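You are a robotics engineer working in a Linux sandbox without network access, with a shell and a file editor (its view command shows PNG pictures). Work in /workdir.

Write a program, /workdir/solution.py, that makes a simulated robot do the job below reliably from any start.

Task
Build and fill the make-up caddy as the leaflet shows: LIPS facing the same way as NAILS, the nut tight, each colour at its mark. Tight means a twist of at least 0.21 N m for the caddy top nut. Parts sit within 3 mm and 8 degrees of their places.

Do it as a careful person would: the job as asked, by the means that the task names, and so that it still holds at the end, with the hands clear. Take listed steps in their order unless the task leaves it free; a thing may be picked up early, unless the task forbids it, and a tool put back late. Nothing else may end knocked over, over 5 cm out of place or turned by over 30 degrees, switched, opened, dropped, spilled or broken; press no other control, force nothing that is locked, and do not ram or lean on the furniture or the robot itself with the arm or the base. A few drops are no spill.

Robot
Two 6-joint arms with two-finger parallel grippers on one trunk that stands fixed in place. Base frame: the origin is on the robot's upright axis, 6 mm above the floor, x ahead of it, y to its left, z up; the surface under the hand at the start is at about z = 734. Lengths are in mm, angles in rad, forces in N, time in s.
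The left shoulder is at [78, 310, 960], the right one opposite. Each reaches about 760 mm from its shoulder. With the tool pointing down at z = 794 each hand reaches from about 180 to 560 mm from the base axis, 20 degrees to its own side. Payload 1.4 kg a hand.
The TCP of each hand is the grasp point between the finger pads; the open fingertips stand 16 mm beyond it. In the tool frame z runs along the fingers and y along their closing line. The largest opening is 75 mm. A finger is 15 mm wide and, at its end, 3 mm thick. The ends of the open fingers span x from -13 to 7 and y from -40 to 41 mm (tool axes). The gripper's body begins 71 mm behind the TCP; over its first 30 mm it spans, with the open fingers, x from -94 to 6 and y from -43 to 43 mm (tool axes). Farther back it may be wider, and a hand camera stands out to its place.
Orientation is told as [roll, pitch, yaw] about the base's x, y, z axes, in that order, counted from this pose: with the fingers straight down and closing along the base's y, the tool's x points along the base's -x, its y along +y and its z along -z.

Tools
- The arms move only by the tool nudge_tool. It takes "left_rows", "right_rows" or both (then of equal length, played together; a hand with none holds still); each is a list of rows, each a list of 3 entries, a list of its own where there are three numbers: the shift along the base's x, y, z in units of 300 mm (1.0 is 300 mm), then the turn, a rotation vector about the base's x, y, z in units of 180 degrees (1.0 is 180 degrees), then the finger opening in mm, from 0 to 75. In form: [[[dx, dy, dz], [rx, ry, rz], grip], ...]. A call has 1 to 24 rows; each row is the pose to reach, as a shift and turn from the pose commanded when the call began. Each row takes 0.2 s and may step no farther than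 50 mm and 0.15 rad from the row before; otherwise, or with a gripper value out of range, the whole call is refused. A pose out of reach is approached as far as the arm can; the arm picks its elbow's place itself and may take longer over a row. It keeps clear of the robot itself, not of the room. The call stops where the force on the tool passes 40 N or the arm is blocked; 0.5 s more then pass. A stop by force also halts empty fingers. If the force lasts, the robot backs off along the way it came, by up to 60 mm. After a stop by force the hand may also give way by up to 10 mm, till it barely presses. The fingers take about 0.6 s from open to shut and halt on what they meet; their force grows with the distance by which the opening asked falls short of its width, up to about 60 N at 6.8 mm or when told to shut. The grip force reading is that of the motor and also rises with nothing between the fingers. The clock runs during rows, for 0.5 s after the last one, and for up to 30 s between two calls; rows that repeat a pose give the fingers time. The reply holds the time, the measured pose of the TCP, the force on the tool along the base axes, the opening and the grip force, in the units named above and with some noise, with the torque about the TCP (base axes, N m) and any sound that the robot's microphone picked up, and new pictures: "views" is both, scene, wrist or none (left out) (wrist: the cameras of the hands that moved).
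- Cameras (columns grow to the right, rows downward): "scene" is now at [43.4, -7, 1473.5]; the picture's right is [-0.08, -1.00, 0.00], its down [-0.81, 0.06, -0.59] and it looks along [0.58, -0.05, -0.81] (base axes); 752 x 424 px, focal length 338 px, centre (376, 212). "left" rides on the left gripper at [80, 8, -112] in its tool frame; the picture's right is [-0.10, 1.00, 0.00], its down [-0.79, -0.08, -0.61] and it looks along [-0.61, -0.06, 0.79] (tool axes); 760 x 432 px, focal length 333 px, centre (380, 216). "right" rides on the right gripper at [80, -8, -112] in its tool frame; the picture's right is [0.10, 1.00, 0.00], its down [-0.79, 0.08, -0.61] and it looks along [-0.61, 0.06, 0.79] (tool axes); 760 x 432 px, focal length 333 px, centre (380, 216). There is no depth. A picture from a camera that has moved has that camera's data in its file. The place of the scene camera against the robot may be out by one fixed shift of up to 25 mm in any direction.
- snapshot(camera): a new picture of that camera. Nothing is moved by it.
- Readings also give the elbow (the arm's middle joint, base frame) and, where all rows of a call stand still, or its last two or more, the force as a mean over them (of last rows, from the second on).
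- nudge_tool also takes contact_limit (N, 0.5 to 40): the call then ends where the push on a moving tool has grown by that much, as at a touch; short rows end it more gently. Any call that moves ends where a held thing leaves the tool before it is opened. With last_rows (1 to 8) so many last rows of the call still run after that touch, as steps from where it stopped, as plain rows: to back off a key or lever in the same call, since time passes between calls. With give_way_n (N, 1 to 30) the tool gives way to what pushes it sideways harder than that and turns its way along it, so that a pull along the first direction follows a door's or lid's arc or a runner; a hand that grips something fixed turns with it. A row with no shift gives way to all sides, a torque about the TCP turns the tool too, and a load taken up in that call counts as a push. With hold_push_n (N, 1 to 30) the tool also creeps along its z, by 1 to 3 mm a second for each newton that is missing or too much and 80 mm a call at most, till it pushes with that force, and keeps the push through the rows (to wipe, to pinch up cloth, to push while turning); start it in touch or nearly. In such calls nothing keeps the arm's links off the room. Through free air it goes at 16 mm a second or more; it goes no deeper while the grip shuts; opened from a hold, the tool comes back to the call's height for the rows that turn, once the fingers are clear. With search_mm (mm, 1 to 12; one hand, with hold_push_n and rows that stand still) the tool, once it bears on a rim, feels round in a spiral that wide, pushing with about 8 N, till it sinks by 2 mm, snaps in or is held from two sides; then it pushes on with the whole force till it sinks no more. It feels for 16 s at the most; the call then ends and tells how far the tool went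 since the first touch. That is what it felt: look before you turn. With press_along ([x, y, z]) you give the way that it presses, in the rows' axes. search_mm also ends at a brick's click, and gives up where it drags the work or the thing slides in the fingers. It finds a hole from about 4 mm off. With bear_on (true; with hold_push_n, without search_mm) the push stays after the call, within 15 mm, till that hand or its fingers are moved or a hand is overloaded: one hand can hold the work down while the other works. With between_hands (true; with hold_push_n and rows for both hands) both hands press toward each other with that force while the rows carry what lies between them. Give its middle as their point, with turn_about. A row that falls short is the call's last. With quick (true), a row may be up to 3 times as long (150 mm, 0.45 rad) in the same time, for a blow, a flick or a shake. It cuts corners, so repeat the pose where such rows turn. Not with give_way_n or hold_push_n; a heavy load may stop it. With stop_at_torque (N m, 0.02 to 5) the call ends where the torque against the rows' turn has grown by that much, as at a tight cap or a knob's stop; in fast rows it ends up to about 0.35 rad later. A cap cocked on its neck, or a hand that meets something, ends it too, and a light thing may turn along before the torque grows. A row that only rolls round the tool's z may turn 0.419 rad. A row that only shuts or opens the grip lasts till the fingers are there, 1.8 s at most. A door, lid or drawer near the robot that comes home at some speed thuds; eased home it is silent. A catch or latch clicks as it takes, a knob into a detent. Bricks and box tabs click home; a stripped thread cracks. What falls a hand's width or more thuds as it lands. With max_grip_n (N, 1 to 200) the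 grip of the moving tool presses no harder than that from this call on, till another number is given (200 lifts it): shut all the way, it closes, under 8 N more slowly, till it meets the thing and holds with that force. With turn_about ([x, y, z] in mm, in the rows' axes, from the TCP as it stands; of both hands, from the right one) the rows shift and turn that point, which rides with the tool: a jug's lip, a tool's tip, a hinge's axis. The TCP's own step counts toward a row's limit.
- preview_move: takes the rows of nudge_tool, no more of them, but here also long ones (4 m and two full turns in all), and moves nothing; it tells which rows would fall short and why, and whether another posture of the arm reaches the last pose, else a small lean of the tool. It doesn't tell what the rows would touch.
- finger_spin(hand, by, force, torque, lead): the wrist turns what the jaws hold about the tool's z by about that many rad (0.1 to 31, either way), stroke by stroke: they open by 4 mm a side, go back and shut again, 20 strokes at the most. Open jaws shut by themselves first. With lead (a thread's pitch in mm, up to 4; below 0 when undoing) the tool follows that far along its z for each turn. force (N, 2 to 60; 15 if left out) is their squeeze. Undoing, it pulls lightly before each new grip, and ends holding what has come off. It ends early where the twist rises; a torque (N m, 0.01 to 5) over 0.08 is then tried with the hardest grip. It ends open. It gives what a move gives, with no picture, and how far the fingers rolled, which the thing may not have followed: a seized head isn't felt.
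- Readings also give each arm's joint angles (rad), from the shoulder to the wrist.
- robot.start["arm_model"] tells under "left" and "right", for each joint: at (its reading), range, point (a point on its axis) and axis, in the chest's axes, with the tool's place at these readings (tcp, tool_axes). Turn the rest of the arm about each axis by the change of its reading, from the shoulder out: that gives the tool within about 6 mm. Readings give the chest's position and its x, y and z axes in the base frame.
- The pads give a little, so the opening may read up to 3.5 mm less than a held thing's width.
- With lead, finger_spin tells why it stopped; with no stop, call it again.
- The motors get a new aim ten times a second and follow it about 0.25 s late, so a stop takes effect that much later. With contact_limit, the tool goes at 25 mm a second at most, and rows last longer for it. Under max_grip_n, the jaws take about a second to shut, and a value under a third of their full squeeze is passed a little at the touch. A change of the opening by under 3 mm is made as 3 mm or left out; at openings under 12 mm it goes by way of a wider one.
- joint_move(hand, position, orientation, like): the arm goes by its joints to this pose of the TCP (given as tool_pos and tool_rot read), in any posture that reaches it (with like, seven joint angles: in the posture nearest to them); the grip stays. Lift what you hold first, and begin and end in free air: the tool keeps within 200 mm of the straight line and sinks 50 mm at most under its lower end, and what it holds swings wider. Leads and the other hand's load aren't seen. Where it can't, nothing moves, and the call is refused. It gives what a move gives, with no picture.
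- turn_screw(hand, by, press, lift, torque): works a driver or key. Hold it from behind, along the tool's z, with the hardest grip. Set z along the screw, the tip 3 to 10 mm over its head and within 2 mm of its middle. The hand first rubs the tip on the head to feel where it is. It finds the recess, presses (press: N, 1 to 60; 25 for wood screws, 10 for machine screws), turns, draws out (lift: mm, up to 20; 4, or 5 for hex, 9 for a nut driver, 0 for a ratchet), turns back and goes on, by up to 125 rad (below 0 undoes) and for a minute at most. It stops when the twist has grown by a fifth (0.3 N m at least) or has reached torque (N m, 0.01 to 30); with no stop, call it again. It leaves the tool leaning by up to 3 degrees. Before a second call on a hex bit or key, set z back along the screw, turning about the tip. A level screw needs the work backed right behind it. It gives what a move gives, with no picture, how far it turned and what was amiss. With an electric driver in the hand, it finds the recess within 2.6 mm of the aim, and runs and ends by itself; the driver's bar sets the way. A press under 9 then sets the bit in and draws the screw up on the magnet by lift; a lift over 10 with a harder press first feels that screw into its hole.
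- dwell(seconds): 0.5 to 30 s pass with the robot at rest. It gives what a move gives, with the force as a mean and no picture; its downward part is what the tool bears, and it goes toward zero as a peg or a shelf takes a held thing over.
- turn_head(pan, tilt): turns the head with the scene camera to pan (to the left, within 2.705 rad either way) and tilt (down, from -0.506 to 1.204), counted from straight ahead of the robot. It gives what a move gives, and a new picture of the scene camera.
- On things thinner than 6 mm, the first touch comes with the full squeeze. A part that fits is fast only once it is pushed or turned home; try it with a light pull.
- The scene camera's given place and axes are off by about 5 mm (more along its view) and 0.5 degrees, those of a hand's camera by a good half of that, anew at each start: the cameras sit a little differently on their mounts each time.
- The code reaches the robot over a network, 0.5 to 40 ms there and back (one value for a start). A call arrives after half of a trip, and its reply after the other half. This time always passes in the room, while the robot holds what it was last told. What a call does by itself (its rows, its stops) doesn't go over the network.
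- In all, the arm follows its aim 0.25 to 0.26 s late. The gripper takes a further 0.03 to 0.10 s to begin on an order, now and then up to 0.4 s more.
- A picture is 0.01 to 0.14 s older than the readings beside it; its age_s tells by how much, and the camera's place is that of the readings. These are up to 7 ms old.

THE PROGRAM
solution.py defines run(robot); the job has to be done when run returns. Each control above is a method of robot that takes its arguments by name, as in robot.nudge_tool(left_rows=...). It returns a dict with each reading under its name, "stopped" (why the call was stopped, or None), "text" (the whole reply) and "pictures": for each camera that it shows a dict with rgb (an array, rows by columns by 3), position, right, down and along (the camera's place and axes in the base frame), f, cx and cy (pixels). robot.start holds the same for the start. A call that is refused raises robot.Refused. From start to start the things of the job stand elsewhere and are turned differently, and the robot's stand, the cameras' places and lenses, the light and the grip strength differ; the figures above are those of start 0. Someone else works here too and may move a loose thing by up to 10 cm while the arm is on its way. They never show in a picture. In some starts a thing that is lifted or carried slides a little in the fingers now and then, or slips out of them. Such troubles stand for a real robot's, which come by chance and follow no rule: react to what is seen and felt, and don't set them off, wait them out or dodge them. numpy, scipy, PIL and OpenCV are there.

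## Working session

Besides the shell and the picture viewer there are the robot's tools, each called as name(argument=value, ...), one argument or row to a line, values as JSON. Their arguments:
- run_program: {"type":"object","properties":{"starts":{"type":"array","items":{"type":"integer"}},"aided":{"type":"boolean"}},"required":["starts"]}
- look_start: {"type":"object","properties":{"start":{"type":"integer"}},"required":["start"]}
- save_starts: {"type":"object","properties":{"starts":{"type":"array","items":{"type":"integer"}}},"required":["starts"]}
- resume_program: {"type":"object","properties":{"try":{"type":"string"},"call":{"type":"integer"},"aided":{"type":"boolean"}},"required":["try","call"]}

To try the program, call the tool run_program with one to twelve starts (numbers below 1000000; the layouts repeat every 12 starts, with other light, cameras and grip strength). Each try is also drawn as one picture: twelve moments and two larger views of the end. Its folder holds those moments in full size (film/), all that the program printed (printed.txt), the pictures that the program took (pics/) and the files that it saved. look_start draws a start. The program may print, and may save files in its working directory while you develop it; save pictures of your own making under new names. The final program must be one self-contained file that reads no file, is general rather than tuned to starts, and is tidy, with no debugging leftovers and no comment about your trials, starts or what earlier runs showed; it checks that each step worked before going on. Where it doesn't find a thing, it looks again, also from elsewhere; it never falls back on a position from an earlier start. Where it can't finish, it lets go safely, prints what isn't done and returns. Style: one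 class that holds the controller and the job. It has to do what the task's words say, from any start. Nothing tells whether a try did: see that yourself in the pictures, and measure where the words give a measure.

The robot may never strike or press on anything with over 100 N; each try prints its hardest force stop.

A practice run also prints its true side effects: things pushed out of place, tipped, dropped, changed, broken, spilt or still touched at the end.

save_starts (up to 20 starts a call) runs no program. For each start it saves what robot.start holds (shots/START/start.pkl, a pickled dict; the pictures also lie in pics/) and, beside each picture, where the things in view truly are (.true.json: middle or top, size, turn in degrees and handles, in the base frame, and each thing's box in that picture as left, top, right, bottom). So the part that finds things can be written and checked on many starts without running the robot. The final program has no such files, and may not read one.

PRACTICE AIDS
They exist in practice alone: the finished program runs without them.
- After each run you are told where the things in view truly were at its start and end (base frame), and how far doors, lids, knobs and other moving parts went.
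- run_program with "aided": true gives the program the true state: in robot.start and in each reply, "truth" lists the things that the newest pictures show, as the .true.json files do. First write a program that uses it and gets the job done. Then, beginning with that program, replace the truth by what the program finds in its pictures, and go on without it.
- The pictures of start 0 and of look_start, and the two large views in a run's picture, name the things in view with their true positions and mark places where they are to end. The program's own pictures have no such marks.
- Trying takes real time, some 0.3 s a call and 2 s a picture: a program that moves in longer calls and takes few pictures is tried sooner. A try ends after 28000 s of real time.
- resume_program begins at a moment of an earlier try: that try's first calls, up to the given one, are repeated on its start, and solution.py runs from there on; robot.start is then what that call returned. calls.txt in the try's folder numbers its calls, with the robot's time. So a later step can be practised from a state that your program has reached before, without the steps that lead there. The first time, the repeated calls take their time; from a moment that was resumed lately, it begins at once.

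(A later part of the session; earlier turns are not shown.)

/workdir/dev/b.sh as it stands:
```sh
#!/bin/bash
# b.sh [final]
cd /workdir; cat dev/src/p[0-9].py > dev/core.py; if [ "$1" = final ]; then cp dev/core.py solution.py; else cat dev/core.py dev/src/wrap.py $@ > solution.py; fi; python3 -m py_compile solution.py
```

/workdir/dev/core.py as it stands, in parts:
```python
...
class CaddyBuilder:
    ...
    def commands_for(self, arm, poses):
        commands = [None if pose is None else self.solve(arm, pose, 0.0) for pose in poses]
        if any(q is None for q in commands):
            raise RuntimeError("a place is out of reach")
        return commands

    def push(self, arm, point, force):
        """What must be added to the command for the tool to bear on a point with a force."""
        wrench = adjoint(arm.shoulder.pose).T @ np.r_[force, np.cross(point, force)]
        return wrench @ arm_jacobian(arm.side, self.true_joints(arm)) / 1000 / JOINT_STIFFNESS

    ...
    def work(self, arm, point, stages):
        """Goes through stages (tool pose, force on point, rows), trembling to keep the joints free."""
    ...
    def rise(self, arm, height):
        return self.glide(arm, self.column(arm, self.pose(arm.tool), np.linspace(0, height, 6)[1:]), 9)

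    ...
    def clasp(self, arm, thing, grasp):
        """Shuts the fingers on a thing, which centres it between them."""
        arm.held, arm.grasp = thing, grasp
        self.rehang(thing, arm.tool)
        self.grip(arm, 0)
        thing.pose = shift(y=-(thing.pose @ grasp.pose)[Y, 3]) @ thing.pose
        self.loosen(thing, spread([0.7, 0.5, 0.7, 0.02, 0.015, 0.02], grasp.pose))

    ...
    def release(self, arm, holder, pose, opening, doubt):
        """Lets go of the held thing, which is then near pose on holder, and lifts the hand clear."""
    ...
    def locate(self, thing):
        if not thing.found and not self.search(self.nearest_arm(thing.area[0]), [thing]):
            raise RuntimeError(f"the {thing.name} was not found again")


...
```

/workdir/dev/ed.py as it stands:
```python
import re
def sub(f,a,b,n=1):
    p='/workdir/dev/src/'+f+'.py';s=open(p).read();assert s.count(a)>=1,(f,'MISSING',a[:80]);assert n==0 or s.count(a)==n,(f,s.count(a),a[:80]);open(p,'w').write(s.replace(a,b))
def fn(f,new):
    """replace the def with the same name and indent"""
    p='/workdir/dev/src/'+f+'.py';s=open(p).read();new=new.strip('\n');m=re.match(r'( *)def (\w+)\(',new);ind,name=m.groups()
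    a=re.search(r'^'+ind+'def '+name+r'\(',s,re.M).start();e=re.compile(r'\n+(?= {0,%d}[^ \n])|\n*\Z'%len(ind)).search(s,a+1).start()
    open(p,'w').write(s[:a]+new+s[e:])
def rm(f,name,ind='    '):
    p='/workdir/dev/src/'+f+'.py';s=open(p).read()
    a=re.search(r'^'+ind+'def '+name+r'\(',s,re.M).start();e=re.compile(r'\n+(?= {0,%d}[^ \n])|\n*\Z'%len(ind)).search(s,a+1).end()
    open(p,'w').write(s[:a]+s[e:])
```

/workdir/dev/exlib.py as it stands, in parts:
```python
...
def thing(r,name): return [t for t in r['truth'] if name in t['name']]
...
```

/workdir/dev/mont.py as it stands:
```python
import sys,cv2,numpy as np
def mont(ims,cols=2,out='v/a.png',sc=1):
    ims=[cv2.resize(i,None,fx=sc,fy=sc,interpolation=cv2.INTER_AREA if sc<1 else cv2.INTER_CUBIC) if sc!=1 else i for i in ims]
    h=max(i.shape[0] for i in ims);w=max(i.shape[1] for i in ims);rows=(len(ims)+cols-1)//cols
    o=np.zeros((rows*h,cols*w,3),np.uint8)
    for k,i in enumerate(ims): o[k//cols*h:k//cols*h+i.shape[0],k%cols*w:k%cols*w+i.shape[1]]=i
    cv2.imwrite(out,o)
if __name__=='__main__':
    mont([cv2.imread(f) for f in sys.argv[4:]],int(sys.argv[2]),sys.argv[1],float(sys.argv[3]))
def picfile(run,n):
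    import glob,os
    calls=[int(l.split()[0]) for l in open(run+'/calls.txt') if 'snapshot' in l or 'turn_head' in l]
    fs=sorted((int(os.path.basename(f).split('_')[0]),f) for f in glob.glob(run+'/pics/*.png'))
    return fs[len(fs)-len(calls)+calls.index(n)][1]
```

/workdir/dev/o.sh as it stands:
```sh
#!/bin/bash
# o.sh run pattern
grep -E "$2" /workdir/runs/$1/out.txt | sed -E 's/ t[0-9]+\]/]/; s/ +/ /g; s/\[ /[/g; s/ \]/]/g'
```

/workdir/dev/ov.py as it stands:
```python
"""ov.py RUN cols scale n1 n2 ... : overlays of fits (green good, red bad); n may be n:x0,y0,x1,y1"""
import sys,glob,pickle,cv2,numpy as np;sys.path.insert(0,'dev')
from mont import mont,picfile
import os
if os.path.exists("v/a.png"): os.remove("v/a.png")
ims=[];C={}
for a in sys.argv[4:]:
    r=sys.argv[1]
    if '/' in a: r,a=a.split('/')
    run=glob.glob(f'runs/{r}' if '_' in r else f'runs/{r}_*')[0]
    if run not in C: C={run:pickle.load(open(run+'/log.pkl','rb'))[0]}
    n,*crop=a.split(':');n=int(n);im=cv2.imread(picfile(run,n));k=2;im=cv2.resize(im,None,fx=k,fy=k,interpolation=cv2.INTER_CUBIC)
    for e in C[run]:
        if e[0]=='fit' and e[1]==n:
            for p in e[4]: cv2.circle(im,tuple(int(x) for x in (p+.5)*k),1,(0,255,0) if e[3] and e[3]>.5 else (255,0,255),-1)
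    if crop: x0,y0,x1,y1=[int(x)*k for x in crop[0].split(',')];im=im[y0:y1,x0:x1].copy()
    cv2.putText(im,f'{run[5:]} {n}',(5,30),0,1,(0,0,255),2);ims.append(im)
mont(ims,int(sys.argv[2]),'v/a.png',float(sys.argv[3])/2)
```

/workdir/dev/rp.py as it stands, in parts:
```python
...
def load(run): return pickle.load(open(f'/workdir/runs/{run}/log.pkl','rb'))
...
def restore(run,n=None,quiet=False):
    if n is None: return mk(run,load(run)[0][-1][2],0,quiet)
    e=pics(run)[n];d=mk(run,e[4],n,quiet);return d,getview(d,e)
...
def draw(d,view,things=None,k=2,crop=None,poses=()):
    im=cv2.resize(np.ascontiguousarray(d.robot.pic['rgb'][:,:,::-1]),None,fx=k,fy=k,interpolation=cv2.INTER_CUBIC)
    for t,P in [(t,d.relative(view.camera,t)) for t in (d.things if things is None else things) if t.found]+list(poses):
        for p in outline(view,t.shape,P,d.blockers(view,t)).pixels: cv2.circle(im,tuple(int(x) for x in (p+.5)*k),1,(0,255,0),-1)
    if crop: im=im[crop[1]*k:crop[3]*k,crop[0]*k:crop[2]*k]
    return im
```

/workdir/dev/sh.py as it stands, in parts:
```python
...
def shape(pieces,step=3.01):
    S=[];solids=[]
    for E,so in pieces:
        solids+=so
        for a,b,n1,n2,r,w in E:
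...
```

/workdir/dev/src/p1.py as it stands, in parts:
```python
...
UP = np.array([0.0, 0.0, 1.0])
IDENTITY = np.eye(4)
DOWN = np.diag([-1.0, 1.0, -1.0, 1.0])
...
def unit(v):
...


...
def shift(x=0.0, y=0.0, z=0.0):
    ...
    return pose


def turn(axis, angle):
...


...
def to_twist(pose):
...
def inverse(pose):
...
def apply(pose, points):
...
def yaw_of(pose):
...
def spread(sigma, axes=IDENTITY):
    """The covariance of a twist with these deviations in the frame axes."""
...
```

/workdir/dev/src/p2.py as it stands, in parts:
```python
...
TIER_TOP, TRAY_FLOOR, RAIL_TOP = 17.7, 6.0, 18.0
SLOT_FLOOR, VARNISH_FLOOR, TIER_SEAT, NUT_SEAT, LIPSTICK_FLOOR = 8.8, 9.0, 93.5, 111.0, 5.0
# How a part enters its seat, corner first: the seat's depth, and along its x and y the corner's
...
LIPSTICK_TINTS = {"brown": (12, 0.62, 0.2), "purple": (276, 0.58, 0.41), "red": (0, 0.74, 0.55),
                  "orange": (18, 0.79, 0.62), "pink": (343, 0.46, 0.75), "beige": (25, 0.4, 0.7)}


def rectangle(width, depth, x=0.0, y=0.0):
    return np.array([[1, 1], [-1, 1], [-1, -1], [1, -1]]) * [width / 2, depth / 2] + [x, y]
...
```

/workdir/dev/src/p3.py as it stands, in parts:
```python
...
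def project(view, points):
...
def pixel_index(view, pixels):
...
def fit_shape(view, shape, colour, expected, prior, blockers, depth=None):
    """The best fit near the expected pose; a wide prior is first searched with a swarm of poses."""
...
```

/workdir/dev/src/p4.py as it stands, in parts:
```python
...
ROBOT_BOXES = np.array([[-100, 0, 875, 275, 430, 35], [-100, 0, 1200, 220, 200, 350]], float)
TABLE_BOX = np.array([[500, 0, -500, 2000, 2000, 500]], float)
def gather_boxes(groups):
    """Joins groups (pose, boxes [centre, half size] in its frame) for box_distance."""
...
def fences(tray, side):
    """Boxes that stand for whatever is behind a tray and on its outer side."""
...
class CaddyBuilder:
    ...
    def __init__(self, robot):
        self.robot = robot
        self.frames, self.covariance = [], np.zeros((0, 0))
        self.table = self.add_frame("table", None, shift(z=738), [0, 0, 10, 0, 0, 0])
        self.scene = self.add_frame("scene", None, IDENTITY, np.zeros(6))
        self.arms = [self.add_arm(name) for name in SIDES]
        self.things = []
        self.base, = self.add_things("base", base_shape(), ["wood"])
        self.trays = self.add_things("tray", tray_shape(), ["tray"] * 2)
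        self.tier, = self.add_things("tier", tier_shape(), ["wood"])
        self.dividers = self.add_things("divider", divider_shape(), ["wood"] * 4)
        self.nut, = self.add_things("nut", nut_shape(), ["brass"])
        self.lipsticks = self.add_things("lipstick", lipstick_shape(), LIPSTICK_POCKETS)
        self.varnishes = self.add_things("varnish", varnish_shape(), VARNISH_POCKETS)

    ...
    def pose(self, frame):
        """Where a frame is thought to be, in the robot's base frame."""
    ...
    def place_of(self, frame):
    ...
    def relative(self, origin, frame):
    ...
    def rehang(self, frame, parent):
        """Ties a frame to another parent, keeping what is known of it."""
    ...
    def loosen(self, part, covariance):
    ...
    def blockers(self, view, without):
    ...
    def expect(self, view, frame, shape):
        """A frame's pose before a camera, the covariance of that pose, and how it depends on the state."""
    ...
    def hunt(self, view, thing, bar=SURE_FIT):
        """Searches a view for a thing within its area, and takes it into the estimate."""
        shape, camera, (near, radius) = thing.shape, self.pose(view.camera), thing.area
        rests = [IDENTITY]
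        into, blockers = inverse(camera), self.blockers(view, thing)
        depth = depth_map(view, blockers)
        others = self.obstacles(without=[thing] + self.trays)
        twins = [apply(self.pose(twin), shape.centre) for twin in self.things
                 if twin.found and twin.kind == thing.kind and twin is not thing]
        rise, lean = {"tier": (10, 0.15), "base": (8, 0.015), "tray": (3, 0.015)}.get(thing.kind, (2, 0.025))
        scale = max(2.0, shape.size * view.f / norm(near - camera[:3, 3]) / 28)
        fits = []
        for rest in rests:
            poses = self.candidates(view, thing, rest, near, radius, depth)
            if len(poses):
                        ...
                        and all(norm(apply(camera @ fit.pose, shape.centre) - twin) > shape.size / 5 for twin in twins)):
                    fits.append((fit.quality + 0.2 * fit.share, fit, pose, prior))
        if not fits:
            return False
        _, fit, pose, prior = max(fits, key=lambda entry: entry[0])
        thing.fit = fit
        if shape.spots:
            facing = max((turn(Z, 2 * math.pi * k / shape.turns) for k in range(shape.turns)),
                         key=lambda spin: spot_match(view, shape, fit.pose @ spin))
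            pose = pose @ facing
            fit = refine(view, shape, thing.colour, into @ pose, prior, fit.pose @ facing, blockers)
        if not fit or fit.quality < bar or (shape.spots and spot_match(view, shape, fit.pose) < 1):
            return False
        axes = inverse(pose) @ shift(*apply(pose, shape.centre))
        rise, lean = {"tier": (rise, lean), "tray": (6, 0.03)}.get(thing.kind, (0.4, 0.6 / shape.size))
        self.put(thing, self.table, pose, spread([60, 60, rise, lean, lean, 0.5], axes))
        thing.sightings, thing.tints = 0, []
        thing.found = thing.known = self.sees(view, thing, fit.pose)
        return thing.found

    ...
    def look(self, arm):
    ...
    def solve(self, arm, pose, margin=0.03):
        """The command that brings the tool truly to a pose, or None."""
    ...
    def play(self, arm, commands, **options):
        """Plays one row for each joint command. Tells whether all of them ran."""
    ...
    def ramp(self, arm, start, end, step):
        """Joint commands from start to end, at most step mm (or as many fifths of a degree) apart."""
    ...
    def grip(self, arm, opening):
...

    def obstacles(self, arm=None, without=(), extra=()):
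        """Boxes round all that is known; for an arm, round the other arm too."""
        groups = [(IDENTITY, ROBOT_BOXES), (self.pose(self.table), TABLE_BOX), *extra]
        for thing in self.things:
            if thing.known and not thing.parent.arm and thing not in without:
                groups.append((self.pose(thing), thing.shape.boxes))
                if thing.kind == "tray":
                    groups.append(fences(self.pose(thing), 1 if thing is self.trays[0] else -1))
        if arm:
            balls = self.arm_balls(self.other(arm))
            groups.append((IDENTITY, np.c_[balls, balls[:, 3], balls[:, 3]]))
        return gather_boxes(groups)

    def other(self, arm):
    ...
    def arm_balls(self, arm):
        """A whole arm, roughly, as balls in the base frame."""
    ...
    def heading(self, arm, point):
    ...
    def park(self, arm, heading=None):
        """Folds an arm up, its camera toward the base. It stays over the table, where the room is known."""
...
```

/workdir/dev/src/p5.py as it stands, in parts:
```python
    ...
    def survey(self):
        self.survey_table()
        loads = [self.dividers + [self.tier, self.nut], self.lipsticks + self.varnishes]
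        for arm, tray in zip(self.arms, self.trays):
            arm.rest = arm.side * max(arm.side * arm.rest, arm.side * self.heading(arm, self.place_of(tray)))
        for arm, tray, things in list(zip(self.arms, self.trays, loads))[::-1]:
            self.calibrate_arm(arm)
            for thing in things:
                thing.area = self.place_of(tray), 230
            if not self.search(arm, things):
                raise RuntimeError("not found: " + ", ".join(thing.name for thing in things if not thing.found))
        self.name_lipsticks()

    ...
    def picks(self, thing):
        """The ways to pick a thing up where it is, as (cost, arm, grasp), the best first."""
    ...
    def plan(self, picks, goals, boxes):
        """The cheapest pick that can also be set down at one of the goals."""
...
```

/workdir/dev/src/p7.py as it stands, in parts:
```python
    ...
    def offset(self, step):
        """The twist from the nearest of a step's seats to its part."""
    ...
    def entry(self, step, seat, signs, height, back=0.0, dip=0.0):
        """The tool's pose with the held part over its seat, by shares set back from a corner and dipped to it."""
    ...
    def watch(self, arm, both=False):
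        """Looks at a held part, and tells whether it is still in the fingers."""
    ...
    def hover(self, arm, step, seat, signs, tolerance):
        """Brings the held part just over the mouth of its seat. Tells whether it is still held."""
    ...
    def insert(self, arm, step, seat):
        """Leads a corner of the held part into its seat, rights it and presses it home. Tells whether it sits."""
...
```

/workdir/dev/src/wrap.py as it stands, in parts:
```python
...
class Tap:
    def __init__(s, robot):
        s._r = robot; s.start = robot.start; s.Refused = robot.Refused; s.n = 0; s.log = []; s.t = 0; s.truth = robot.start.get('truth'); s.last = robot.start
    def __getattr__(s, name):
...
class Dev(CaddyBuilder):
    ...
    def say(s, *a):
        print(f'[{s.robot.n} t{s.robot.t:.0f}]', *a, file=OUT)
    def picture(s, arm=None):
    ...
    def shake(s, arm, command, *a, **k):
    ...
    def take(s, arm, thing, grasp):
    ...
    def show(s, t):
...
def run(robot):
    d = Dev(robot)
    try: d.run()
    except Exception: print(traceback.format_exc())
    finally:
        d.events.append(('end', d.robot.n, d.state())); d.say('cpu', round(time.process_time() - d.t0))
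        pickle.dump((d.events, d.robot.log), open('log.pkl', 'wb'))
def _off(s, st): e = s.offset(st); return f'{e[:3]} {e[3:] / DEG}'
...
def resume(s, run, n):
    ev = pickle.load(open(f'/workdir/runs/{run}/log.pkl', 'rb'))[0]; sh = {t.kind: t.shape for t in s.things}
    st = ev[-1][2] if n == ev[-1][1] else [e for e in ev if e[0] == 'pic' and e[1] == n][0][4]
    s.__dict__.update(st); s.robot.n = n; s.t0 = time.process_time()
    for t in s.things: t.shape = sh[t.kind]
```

View /workdir/v/a.png

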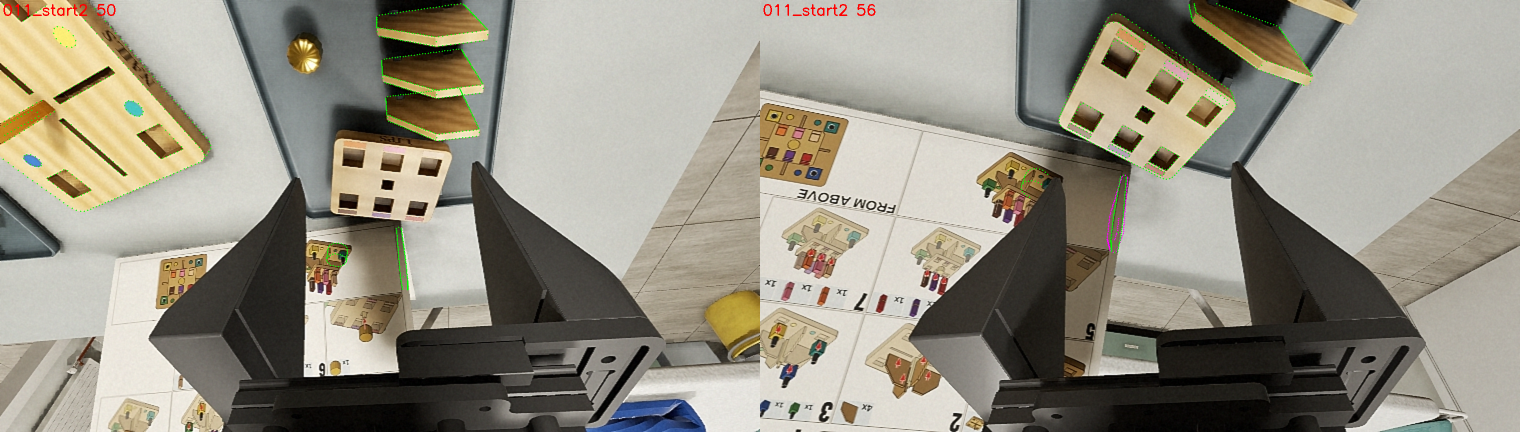

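```bash
cd /workdir/dev
python3 - <<'E'
from ed import *
sub('p2','= 8.8, 9.0, 93.5, 111.0, 5.0','= 9.0, 9.2, 94.0, 112.0, 5.0')
sub('p2','''"beige": (25, 0.4, 0.7)}
''','''"beige": (25, 0.4, 0.7)}
MARK_TINTS = dict(LIPSTICK_TINTS, green=(112, 0.5, 0.6), blue=(223, 0.6, 0.7), yellow=(50, 0.7, 0.9),
                  teal=(181, 0.6, 0.7))
''')
fn('p3','''
def spot_match(view, shape, pose, depth):
    """How well the colours at a shape's marks correlate with the true ones, which glare does not change."""
    points = apply(pose, np.array([at for _, at in shape.spots]))
    index = pixel_index(view, project(view, points))
    shown = points[:, Z] < depth[index]
    if shown.sum() < len(shown) - 1:
        return 0.0
    true = cv2.cvtColor(np.float32([[MARK_TINTS[colour] for colour, _ in shape.spots]]), cv2.COLOR_HSV2RGB)[0]
    a, b = (unit((rgb[shown] - rgb[shown].mean(0)).ravel()) for rgb in (true, view.rgb[index] / view.white))
    return float(a @ b)
''')
sub('p4','spot_match(view, shape, fit.pose @ spin))','spot_match(view, shape, fit.pose @ spin, depth))')
sub('p4','spot_match(view, shape, fit.pose) < 1','spot_match(view, shape, fit.pose, depth) < 0.6')
sub('p4','others = self.obstacles(without=[thing] + self.trays)','others = self.obstacles(without=[thing] + self.trays, extra=self.fenced(thing.kind not in ("base", "tray")))')
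sub('p4','others = self.obstacles(without=[thing] + self.trays, extra=self.fenced(thing.kind not in ("base", "tray")))','others = self.obstacles(without=[thing] + self.trays)')
fn('p4','''
    def obstacles(self, arm=None, without=(), extra=()):
        """Boxes round all that is known; for an arm, round the other arm too."""
        groups = [(IDENTITY, ROBOT_BOXES), (self.pose(self.table), TABLE_BOX), *self.fences, *extra]
        groups += [(self.pose(thing), thing.shape.boxes) for thing in self.things
                   if thing.known and not thing.parent.arm and thing not in without]
        if arm:
            balls = self.arm_balls(self.other(arm))
            groups.append((IDENTITY, np.c_[balls, balls[:, 3], balls[:, 3]]))
        return gather_boxes(groups)
''')
sub('p4','self.things = []','self.things, self.fences, self.steps = [], [], []')
sub('p5','''        for arm, tray in zip(self.arms, self.trays):
''','''        for arm, tray in zip(self.arms, self.trays):
            self.fences.append(fences(self.pose(tray), arm.side))
''')
sub('wrap',"f'[{s.robot.n} t{s.robot.t:.0f}]'","f'[{s.robot.n} t{s.robot.t:.0f}]'")
sub('wrap',"d = Dev(robot)\n","d = Dev(robot); w0 = time.strftime('%X')\n")
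sub('wrap',"round(time.process_time() - d.t0))","round(time.process_time() - d.t0), w0, time.strftime('%X'))")
E
cat > src/p8.py <<'E'

    # ------------------------------------------------------------ the nut

    def orbit(self, arm, pose):
        """A tool pose carried clockwise round the post, over as much of a turn as the wrist allows."""
        post = self.pose(self.base)
        middle = self.heading(arm, post[:3, 3]) - yaw_of(pose @ DOWN)
        poses = [post @ turn(Z, middle + angle) @ inverse(post) @ pose for angle in np.arange(2.1, -2.1, -0.14)]
        return [pose for pose in poses if self.solve(arm, pose, 0.1) is not None]
E
cat > x2.py <<'E'

def xrun(s):
    resume(s, '011_start0', 379); s.steps[9].seats = [x @ shift(z=1) for x in s.steps[9].seats]
    st = s.steps[9]; t = s.nut; s.locate(t)
    way = s.plan(s.picks(t), [s.pose(st.holder) @ x for x in st.seats], s.obstacles(without=[t])); arm = way.arm
    if not s.take(arm, t, way.grasp): return
    s.rise(arm, 30)
    P = s.orbit(arm, s.entry(st, st.seats[0], (0, 0), 12))[1]
    seat = shift(z=NUT_SEAT) @ turn(Z, yaw_of(inverse(s.pose(s.base)) @ P @ t.pose))
    s.hover(arm, st, seat, (0, 0), 1.0)
    s.work(arm, s.place_of(t), [(s.entry(st, seat, (0, 0), 8), -1.5 * UP, 16)]); s.watch(arm, True)
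    for k in range(22):
        h = s.offset(st)[Z]
        O = s.orbit(arm, s.entry(st, seat, (0, 0), h)); Q = s.commands_for(arm, O); dq = s.push(arm, s.place_of(t), -2 * UP)
        Q = s.ramp(arm, arm.command, Q[1] + dq, 20) + [q + dq for q in Q[2:]]
        ok = s.play(arm, Q, stop_at_torque=0.3)
        s.say('STROKE', k, ok, len(Q), s.robot.last[arm.name + '_ft_torque'], s.robot.last[arm.name + '_contact_force'], (arm.command - arm.q) * 1e3, s.offset(st)[:3])
        if not ok: break
        s.rehang(t, s.base); arm.held = None; s.grip(arm, 46); s.loosen(t, spread([1, 1, 1, .03, .03, 0]))
        Q = s.commands_for(arm, O[::-1][:-1]); s.play(arm, s.ramp(arm, arm.command, Q[0], 20) + Q[1:]); s.shake(arm, Q[-1], 2, 10)
        if k % 3 == 0: s.look(arm); s.say('FREE', t.fit and t.fit.quality, _off(s, st), s.show(s.base))
        s.clasp(arm, t, Record(pose=shift(z=23) @ turn(Z, yaw_of(s.relative(t, arm.tool) @ DOWN)) @ DOWN, width=27.5)); s.say('gap', arm.gap)
    s.loosen(s.base, spread([3, 3, 0, 0, 0, .1])); s.watch(arm, True); s.say(s.show(s.base))
    P = s.pose(arm.tool)
    for a in (.02, .04, .06, .08, .10, .13):
        s.play(arm, s.commands_for(arm, [P @ turn(Z, a)]) * 4); s.say('TIGHT', a, to_twist(inverse(P) @ s.pose(arm.tool))[5], s.robot.last[arm.name + '_ft_torque'], (arm.command - arm.q) * 1e3)
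    s.loosen(s.base, spread([3, 3, 0, 0, 0, .1])); s.watch(arm); s.say(s.show(s.base))
    s.release(arm, s.base, s.pose(t), 46, .4); s.look(arm); st.done = True
    for st in s.steps[10:]:
        t = st.thing; s.locate(t)
        way = s.plan(s.picks(t), [s.pose(st.holder) @ x for x in st.seats], s.obstacles(without=[t]))
        arm = way.arm; seat = st.seats[way.goal]
        if not s.take(arm, t, way.grasp): return
        s.rise(arm, 30)
        if not s.insert(arm, st, seat): return
        s.release(arm, st.holder, s.pose(st.holder) @ seat, way.grasp.width + 10, .4); s.loosen(t, spread([0, 0, 2, .02, .02, 0])); s.look(arm)
        s.say('END', t.fit and round(t.fit.quality, 2), _off(s, st)); st.done = True
    s.park(arm)
Dev.run = xrun
E
./b.sh dev/x2.py; tail -3 ../runs/011_start0/calls.txt | cut -c1-200
```

```text
377 828.2 s nudge_tool
378 830.3 s nudge_tool
379 830.3 s snapshot
```

resume_program(
  try="011_start0",
  call=379,
)

```text
start 0: the program crashed; ended at 830 s after 0 calls; force stops 0; side effects: none; picture: runs/012_start0/film.png
truly, at the start (base frame, mm): caddy base middle [544.0, -30.0, 796.0], turned -16.0 degrees; caddy divider middle [478.0, 287.0, 782.0], turned -93.0 degrees; caddy divider middle [513.0, 286.0, 782.0], turned -93.0 degrees; caddy divider middle [548.0, 284.0, 782.0], turned -93.0 degrees; caddy divider middle [583.0, 283.0, 782.0], turned -93.0 degrees; teal nail varnish middle [584.0, -369.0, 777.0], turned -83.0 degrees; yellow nail varnish middle [586.0, -269.0, 777.0], turned -103.0 degrees; blue nail varnish middle [633.0, -420.0, 777.0], turned -76.0 degrees; green nail varnish middle [635.0, -320.0, 777.0], turned -96.0 degrees; caddy top tier middle [720.0, 246.0, 761.0], turned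 9.0 degrees; beige square lipstick middle [510.0, -342.0, 777.0], turned -91.0 degrees; pink square lipstick middle [448.0, -406.0, 777.0], turned -91.0 degrees; orange square lipstick middle [511.0, -277.0, 777.0], turned -91.0 degrees; red square lipstick middle [450.0, -341.0, 777.0], turned -91.0 degrees; purple square lipstick middle [508.0, -407.0, 777.0], turned -91.0 degrees; brown square lipstick middle [451.0, -276.0, 777.0], turned -91.0 degrees
truly, at the end (base frame, mm): caddy base middle [333.0, 27.0, 796.0], turned -76.0 degrees; caddy divider middle [345.0, -22.0, 785.0], turned -76.0 degrees; caddy divider middle [382.0, 40.0, 785.0], turned 14.0 degrees; caddy divider middle [320.0, 76.0, 785.0], turned 104.0 degrees; caddy divider middle [284.0, 15.0, 785.0], turned -166.0 degrees; teal nail varnish middle [250.0, 79.0, 780.0], turned 14.0 degrees; yellow nail varnish middle [284.0, -57.0, 780.0], turned 14.0 degrees; blue nail varnish middle [381.0, 111.0, 780.0], turned -74.0 degrees; green nail varnish middle [416.0, -24.0, 780.0], turned -74.0 degrees; caddy top tier middle [333.0, 28.0, 837.0], turned -76.0 degrees; beige square lipstick middle [510.0, -342.0, 777.0], turned -91.0 degrees; pink square lipstick middle [448.0, -406.0, 777.0], turned -91.0 degrees; orange square lipstick middle [511.0, -277.0, 777.0], turned -91.0 degrees; red square lipstick middle [450.0, -341.0, 777.0], turned -91.0 degrees; purple square lipstick middle [508.0, -407.0, 777.0], turned -91.0 degrees; brown square lipstick middle [451.0, -276.0, 777.0], turned -91.0 degrees
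Traceback (most recent call last):
  File "solution.py", line 1655, in run
    d = Dev(robot); w0 = time.strftime('%X')
  File "solution.py", line 1624, in __init__
    s.events = []; super().__init__(Tap(robot)); s.t0 = time.process_time()
                   ~~~~~~~~~~~~~~~~^^^^^^^^^^^^
  File "solution.py", line 734, in __init__
    self.arms = [self.add_arm(name) for name in SIDES]
                 ~~~~~~~~~~~~^^^^^^
  File "solution.py", line 765, in add_arm
    mount = inverse(shoulder_pose(side) @ arm_chain(side, q)[0]) @ camera_pose(start["pictures"][name])
                                                                               ~~~~~~~~~~~~~~~~~^^^^^^
KeyError: 'right'
```

```bash
cd /workdir/dev; python3 - <<'E'
from ed import *
sub('wrap',"s._r = robot; s.start = robot.start;","s._r = robot; s.start = robot.start if len(robot.start.get('pictures') or ()) == 3 else pickle.load(open('/workdir/shots/0/start.pkl', 'rb'));")
sub('wrap',"    for t in s.things: t.shape = sh[t.kind]\n","    for t in s.things: t.shape = sh[t.kind]\n    s.fences = [fences(s.pose(t), a.side) for a, t in zip(s.arms, s.trays)]\n")
E
./b.sh dev/x2.py
```

```text
(no output)
```

resume_program(
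  try="011_start0",
  call=379,
)

```text
start 0: the program ran to its end; ended at 1422 s after 243 calls; force stops 0; side effects: mc purple is still touched; picture: runs/013_start0/film.png
truly, at the start (base frame, mm): caddy base middle [544.0, -30.0, 796.0], turned -16.0 degrees; caddy divider middle [478.0, 287.0, 782.0], turned -93.0 degrees; caddy divider middle [513.0, 286.0, 782.0], turned -93.0 degrees; caddy divider middle [548.0, 284.0, 782.0], turned -93.0 degrees; caddy divider middle [583.0, 283.0, 782.0], turned -93.0 degrees; teal nail varnish middle [584.0, -369.0, 777.0], turned -83.0 degrees; yellow nail varnish middle [586.0, -269.0, 777.0], turned -103.0 degrees; blue nail varnish middle [633.0, -420.0, 777.0], turned -76.0 degrees; green nail varnish middle [635.0, -320.0, 777.0], turned -96.0 degrees; caddy top tier middle [720.0, 246.0, 761.0], turned 9.0 degrees; beige square lipstick middle [510.0, -342.0, 777.0], turned -91.0 degrees; pink square lipstick middle [448.0, -406.0, 777.0], turned -91.0 degrees; orange square lipstick middle [511.0, -277.0, 777.0], turned -91.0 degrees; red square lipstick middle [450.0, -341.0, 777.0], turned -91.0 degrees; purple square lipstick middle [508.0, -407.0, 777.0], turned -91.0 degrees; brown square lipstick middle [451.0, -276.0, 777.0], turned -91.0 degrees
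truly, at the end (base frame, mm): caddy base middle [333.0, 27.0, 796.0], turned -76.0 degrees; caddy divider middle [344.0, -21.0, 785.0], turned -76.0 degrees; caddy divider middle [322.0, 76.0, 785.0], turned 104.0 degrees; caddy divider middle [284.0, 15.0, 785.0], turned -166.0 degrees; teal nail varnish middle [250.0, 79.0, 780.0], turned 14.0 degrees; yellow nail varnish middle [284.0, -57.0, 780.0], turned 14.0 degrees; blue nail varnish middle [381.0, 111.0, 780.0], turned -74.0 degrees; green nail varnish middle [416.0, -24.0, 780.0], turned -74.0 degrees; caddy top tier middle [333.0, 27.0, 837.0], turned -80.0 degrees; pink square lipstick middle [448.0, -406.0, 777.0], turned -91.0 degrees; red square lipstick middle [450.0, -341.0, 777.0], turned -91.0 degrees; purple square lipstick middle [365.0, 39.0, 905.0], turned -78.0 degrees; brown square lipstick middle [368.0, -7.0, 870.0], turned -80.0 degrees; caddy top nut middle [333.0, 27.0, 865.0], turned 148.0 degrees; divider tray middle [586.0, 242.0, 744.0], turned -93.0 degrees
```

```bash
cd /workdir; dev/o.sh 013_start0 'TAKE|TOOK|HOVER|WATCH|WORK|END|UPSET|!!|STROKE|FREE|TIGHT|cpu' | sed 's/inhand.*//' | cut -c1-170 | head -95
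```

```text
[379] TAKE nut left [513.8 180.9 740.2] yaw -8.6 tilt 0.4 tilt 0 [0. 0. 23.]
[393] TOOK True 27.0 [0.3 1.2 0.8 1.1 1.6 -0.4]
[394] HOVER nut (0, 0)
[396] UPSET nut
[397] WATCH True [3.2 -1.5 32.2] [1. 0.3 -0.3] 
[402] UPSET nut
[402] WATCH True [-1.6 0.5 16.7] [-0.2 -0.8 -0.1] 
[406] WATCH True [-0. 1.5 14.8] [-0. -0.6 -0.2] 
[410] WATCH True [-1.5 -0.6 15.7] [-0.3 0. 0.1] 
[411] WORK True [1. 0.4 9.2] [-0.1 -0.2 0.2] F [-3.5, 2.3, 0.2]
[413] WATCH True [0. 0.6 9.4] [-0.2 -0.1 0.] 
[415] STROKE 0 True 28 [-0.1, 0.1, 0.1] [3.3, -3.9, 1.8] [-4. -7.1 11.6 -1.3 -4.7 -17.9] [-0.1 0.2 7.7]
[420] FREE 0.8478732173207406 [0.8 -0.6 7.3] [-2. 0.3 -5.9] [322.1 23.9 734.2] yaw -76.4 tilt 0.1
!! 422 nudge_tool {'stopped': 'stopped in row 2 (left hand): the torque grew by the amount asked; the commanded pose is now the measured one'}
[422] STROKE 1 False 28 [-0.04, -0.14, 0.01] [-1.6, 0.1, -0.3] [0. 0. 0. 0. 0. 0.] [0. -0.9 7.]
[424] WATCH True [0.5 -0.6 7.4] [-1.1 0.4 -6.1] 
[425] TIGHT 0.02 0.003252248464084234 [0.01, 0.05, 0.06] [-0.2 -3.3 -5.4 1.3 -1. -16.4]
[426] TIGHT 0.04 0.023093612489845636 [-0.07, 0.09, 0.05] [-0.5 -4.4 -3. -0.8 -0.9 -17.2]
[427] TIGHT 0.06 0.034386311404832184 [0.21, 0.5, 0.07] [-0.2 -1.5 -7.5 1.9 -1.9 -25.2]
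[428] TIGHT 0.08 0.05002946554613958 [0.23, 0.5, 0.05] [0.4 -0.8 -9. 2.2 -0.7 -28.3]
[429] TIGHT 0.1 0.0704110201997506 [0.28, 0.49, 0.06] [-0.8 -0.7 -9.6 3.3 -2.2 -30.3]
[430] TIGHT 0.13 0.09630743297481795 [0.25, 0.5, 0.06] [0.2 0.8 -12. 4.5 -1.1 -32.4]
[431] WATCH True [0.5 -0.5 7.4] [-0.9 0.4 3.4] 
[435] TAKE brown lipstick right [438.3 -279.3 740.3] yaw 0.1 tilt 0.3 tilt 25 [-3.6 0. 57.3]
[447] TOOK True 19.2 [0.1 0.4 2.1 0.1 1.6 0.1]
[448] HOVER brown lipstick [1 1]
[450] UPSET brown lipstick
[451] WATCH True [6. -0.4 32.] [-7.3 2.4 1.1] 
[456] WATCH True [-0.8 -2.1 19.6] [-7.8 7.6 0.3] 
[458] WORK True [13.8 11.1 5.7] [1.9 -2.7 0.1] F [1.8, 2.4, 3.1]
[459] WORK True [9.4 7.3 6.1] [1.4 -1.8 -0.1] F [1.5, 1.3, 4.2]
[460] WATCH True [9. 8.5 6.6] [1.6 -1.4 0.1] 
[461] WORK True [7.2 4.9 5.9] [1.4 -1.6 -0.3] F [-0.4, -0.1, 1.7]
[462] WATCH True [6.5 5.5 6.1] [1.5 -1.1 -0.2] 
[464] HOVER brown lipstick [-1 1]
[467] WATCH True [2.3 1.6 31.5] [-8.2 -7.4 2.9] 
[470] UPSET brown lipstick
[470] WATCH True [2.5 -1.8 19.1] [-8.3 -11.5 1.1] 
[472] WORK True [-8.2 8.5 7.3] [1.8 1.1 0.4] F [0.1, 2.1, 5.5]
[473] WORK True [-3.3 6.3 7.2] [1. 0.2 0.2] F [0.8, 1.9, 6.6]
[474] UPSET brown lipstick
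[474] WATCH True [-6. 6.7 6.2] [1.7 5. 0.7] 
[475] WORK True [2. 5.4 5.5] [1.1 -0.7 0.1] F [-2.2, -1.8, 1.6]
[476] WATCH True [-0.5 5.2 6.5] [0.6 -0.7 -1.] 
[478] HOVER brown lipstick [-1 -1]
[481] WATCH True [-2.5 -1.7 34.5] [7.3 -8. -3.3] 
[484] WATCH True [0.5 -0.1 19.3] [7.8 -8. -2.5] 
[488] WATCH True [2.1 -0.9 18.4] [7.5 -7.7 -1.4] 
[491] WATCH True [2.1 0.4 19.] [7.4 -7.9 -1.] 
[493] WORK True [-0.9 -6.4 5.1] [-0.6 0.4 0.] F [0.4, -0.3, 5.6]
[494] WORK True [2.5 -0.9 -5.6] [0.2 0.1 -0.3] F [0.0, 1.5, -1.0]
[495] WATCH True [3.8 -0.4 -6.8] [-0.4 -0.4 1.1] 
[499] END 0.77 [0.3 -0. -2.] [0.9 0.7 0.8]
[499] TAKE purple lipstick right [495.3 -412. 739.8] yaw 87.7 tilt 0.4 tilt 25 [0. 3.6 57.3]
[511] TOOK True 18.9 [-0.3 0.6 1.7 0.3 1.5 -0.2]
[512] HOVER purple lipstick [1 -1]
[514] UPSET purple lipstick
[515] WATCH True [-6. 5.1 25.5] [11. 8.6 1.3] 
[520] WATCH True [-3.3 1. 15.9] [7.7 8.3 0.3] 
[524] WATCH True [-1.2 1.5 23.] [6.9 7.6 0.4] 
[526] WORK True [11.7 -8.6 5.6] [-1.5 -1.8 0.2] F [1.6, 1.8, 4.1]
[527] WORK True [8.3 -4.7 5.3] [-1.5 -1.5 0.1] F [-1.9, -2.9, 0.8]
[528] WATCH True [8.5 -5.5 5.9] [-1.3 -1.7 1.5] 
[529] WORK True [7.2 -5.6 5.4] [-1.2 -1.5 0.1] F [-0.3, -0.8, 2.5]
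[530] WATCH True [8.3 -5.2 6.] [-1. -1.7 1.1] 
[532] HOVER purple lipstick [1 -1]
[535] WATCH True [0.7 -2.9 41.9] [8.1 7.1 -0.8] 
[540] WATCH True [-2.6 2.8 18.6] [8. 8. 1.] 
[542] WORK True [12.1 -9.3 5.6] [-1.7 -2.4 0.1] F [0.7, 0.7, 4.1]
[543] WORK True [8.5 -4. 5.7] [-1.4 -1.3 0.4] F [-1.3, -2.7, 2.9]
[544] WATCH True [8.7 -4. 6.1] [-1.6 -1.4 1.] 
[545] WORK True [5.8 -5.3 6.3] [-1.5 -1.5 0.1] F [0.7, 2.0, 2.8]
[546] WATCH True [8. -3.7 6.2] [-1.7 -1.4 1.3] 
[548] HOVER purple lipstick [-1 1]
[551] WATCH True [0.5 1.3 31.6] [-7.4 -7. 0.7] 
[556] WATCH True [0.8 -0.2 19.3] [-8.2 -7.5 -0.4] 
[560] WATCH True [1.8 -1.4 17.7] [-8.1 -7.7 0.7] 
[562] WORK True [-11.4 3.4 6.] [0.5 1.6 -0.1] F [-1.1, -0.1, 3.1]
[563] WORK True [-2.5 -4.7 5.7] [-1.2 0.2 -0.2] F [0.1, -0.3, 3.9]
[564] WATCH True [-5.2 -3.3 6.2] [-0.9 0.3 -2.6] 
[565] WORK True [-4.4 -3.8 5.6] [-0.9 0.5 -0.2] F [-2.6, -2.5, 2.7]
[566] WATCH True [-5.2 -3.1 6.1] [-0.8 0.5 -1.5] 
[568] HOVER purple lipstick [-1 -1]
[571] WATCH True [1.1 -3.4 40.5] [6.1 -8.1 -0.4] 
[574] WATCH True [2.6 1.6 20.3] [7.7 -8.1 -0.2] 
[576] WORK True [-9.1 -12.9 5.8] [-2.3 1.3 -1.] F [0.3, 0.2, 3.6]
[577] WORK True [-0.3 -11.3 5.9] [-2.1 -0.5 -0.6] F [0.3, -0.3, 3.3]
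[578] WATCH True [-3.1 -12.1 5.5] [-2.1 -0.4 -2.7] 
[579] WORK True [-1.5 -12. 5.4] [-2.2 -0.3 -0.6] F [-1.2, -2.3, 0.0]
[580] WATCH True [-3.2 -12.3 5.3] [-2.3 -0.2 -2.5] 
[582] HOVER purple lipstick [1 1]
[585] WATCH True [-0.5 -0.8 30.6] [-7.2 7.4 -0.8] 
[588] WATCH True [-3.4 -4.7 19.1] [-8. 7.7 -0.7] 
[592] WATCH True [-3.4 -3.1 19.4] [-7.5 7.8 -0.6] 
[594] WORK True [11.5 3.7 5.1] [0.3 -1.8 1.] F [0.8, 1.6, 6.1]
```

```bash
cd /workdir; tail -1 runs/013_start0/out.txt; dev/o.sh 013_start0 '^\[(446|450|451|456|499) .*brown'; python3 dev/ov.py 013_start0 3 2.0 392:250,60,510,260 396:250,0,510,200 435:250,0,510,200 446:250,40,510,240 450:250,0,510,200 499:200,0,560,280; grep -v "nudge_tool$\|snapshot$" runs/013_start0/calls.txt | head
```

```text
[622 t1422] cpu 26 00:38:01 00:58:02
[446] . r brown lipstick q0.63 e0.81 p0.39 sh1.00 s2.2 d0.1 r0.4 
[450] UPSET brown lipstick
[450] . r brown lipstick q0.91 e0.92 p0.81 sh0.56 s2.0 d6.8 r6.1 
[456] . r brown lipstick q0.86 e0.86 p0.83 sh0.56 s0.5 d0.3 r0.4 
[499] . r brown lipstick q0.77 e0.96 p0.36 sh0.80 s1.5 d1.5 r0.9 
3 4.4 s turn_head
```

View /workdir/v/a.png

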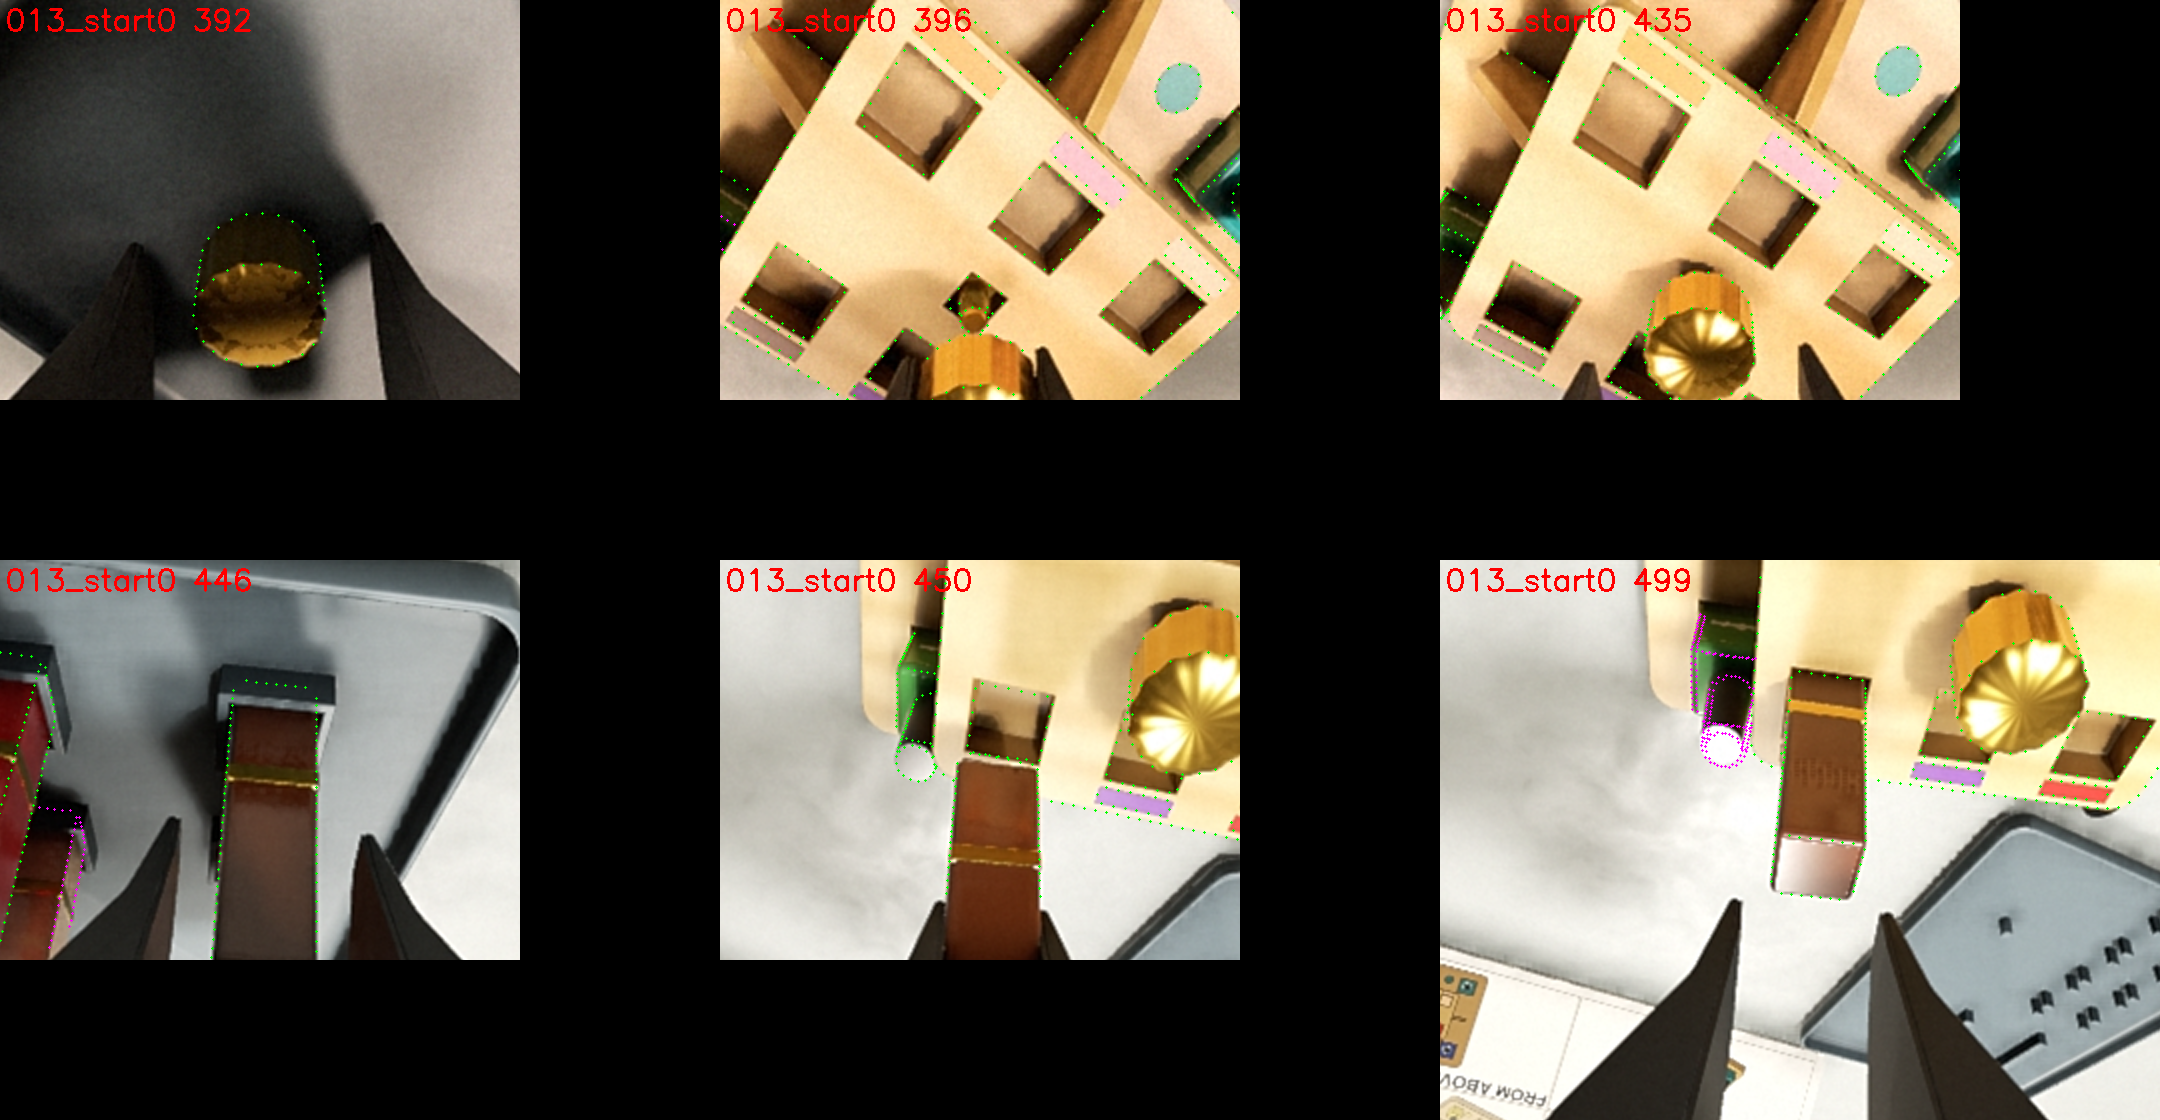

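```bash
cd /workdir/dev; ./o.sh 013_start0 '^\[(397|402|451|456|515|520)\] (WATCH|.*(brown|purple|nut) )' | cut -c1-150; cat > t9.py <<'E'
from rp import *
ims=[]
for n in (450,514):
    d,v=restore('013_start0',n);arm=d.arms[1];t=arm.held
    e,prior,_=d.expect(v,t,t.shape);B=d.blockers(v,t)
    f=fit_shape(v,t.shape,t.colour,e,prior,B);print(f.quality,f.edges,f.paint,f.twist*[1,1,1,57,57,57],np.sqrt(np.diag(prior))*[1,1,1,57,57,57])
    g=fit_shape(v,t.shape,t.colour,e,prior+spread([4, 0.2, 4, 0.005, 0.12, 0.005], arm.grasp.pose),B);print(g.quality,g.twist*[1,1,1,57,57,57])
    for P in (e,g.pose): ims.append(draw(d,v,[],4,(340,70,440,290),[(t,P)]))
mont(ims,4,'../v/a.png',1)
E
python3 t9.py
```

```text
0.7691998015253216 0.9046401706849433 0.42114366992773117 [ 0.5 -0.1 -0.4 -0.3 -0.4  1.2] [1.2 1.3 0.7 1.2 1.  1.2]
0.8327514092948995 [ 0.9 -0.1 -1.3 -0.6  2.2  0.6]
0.8359155698696625 0.968719072152398 0.4277341951035586 [-0.   2.   0.5  1.   0.1  0.7] [1.3 1.4 0.8 1.  1.2 1.3]
0.9285161924566633 [ 0.   2.1 -6.8  0.9  0.   0.5]
```

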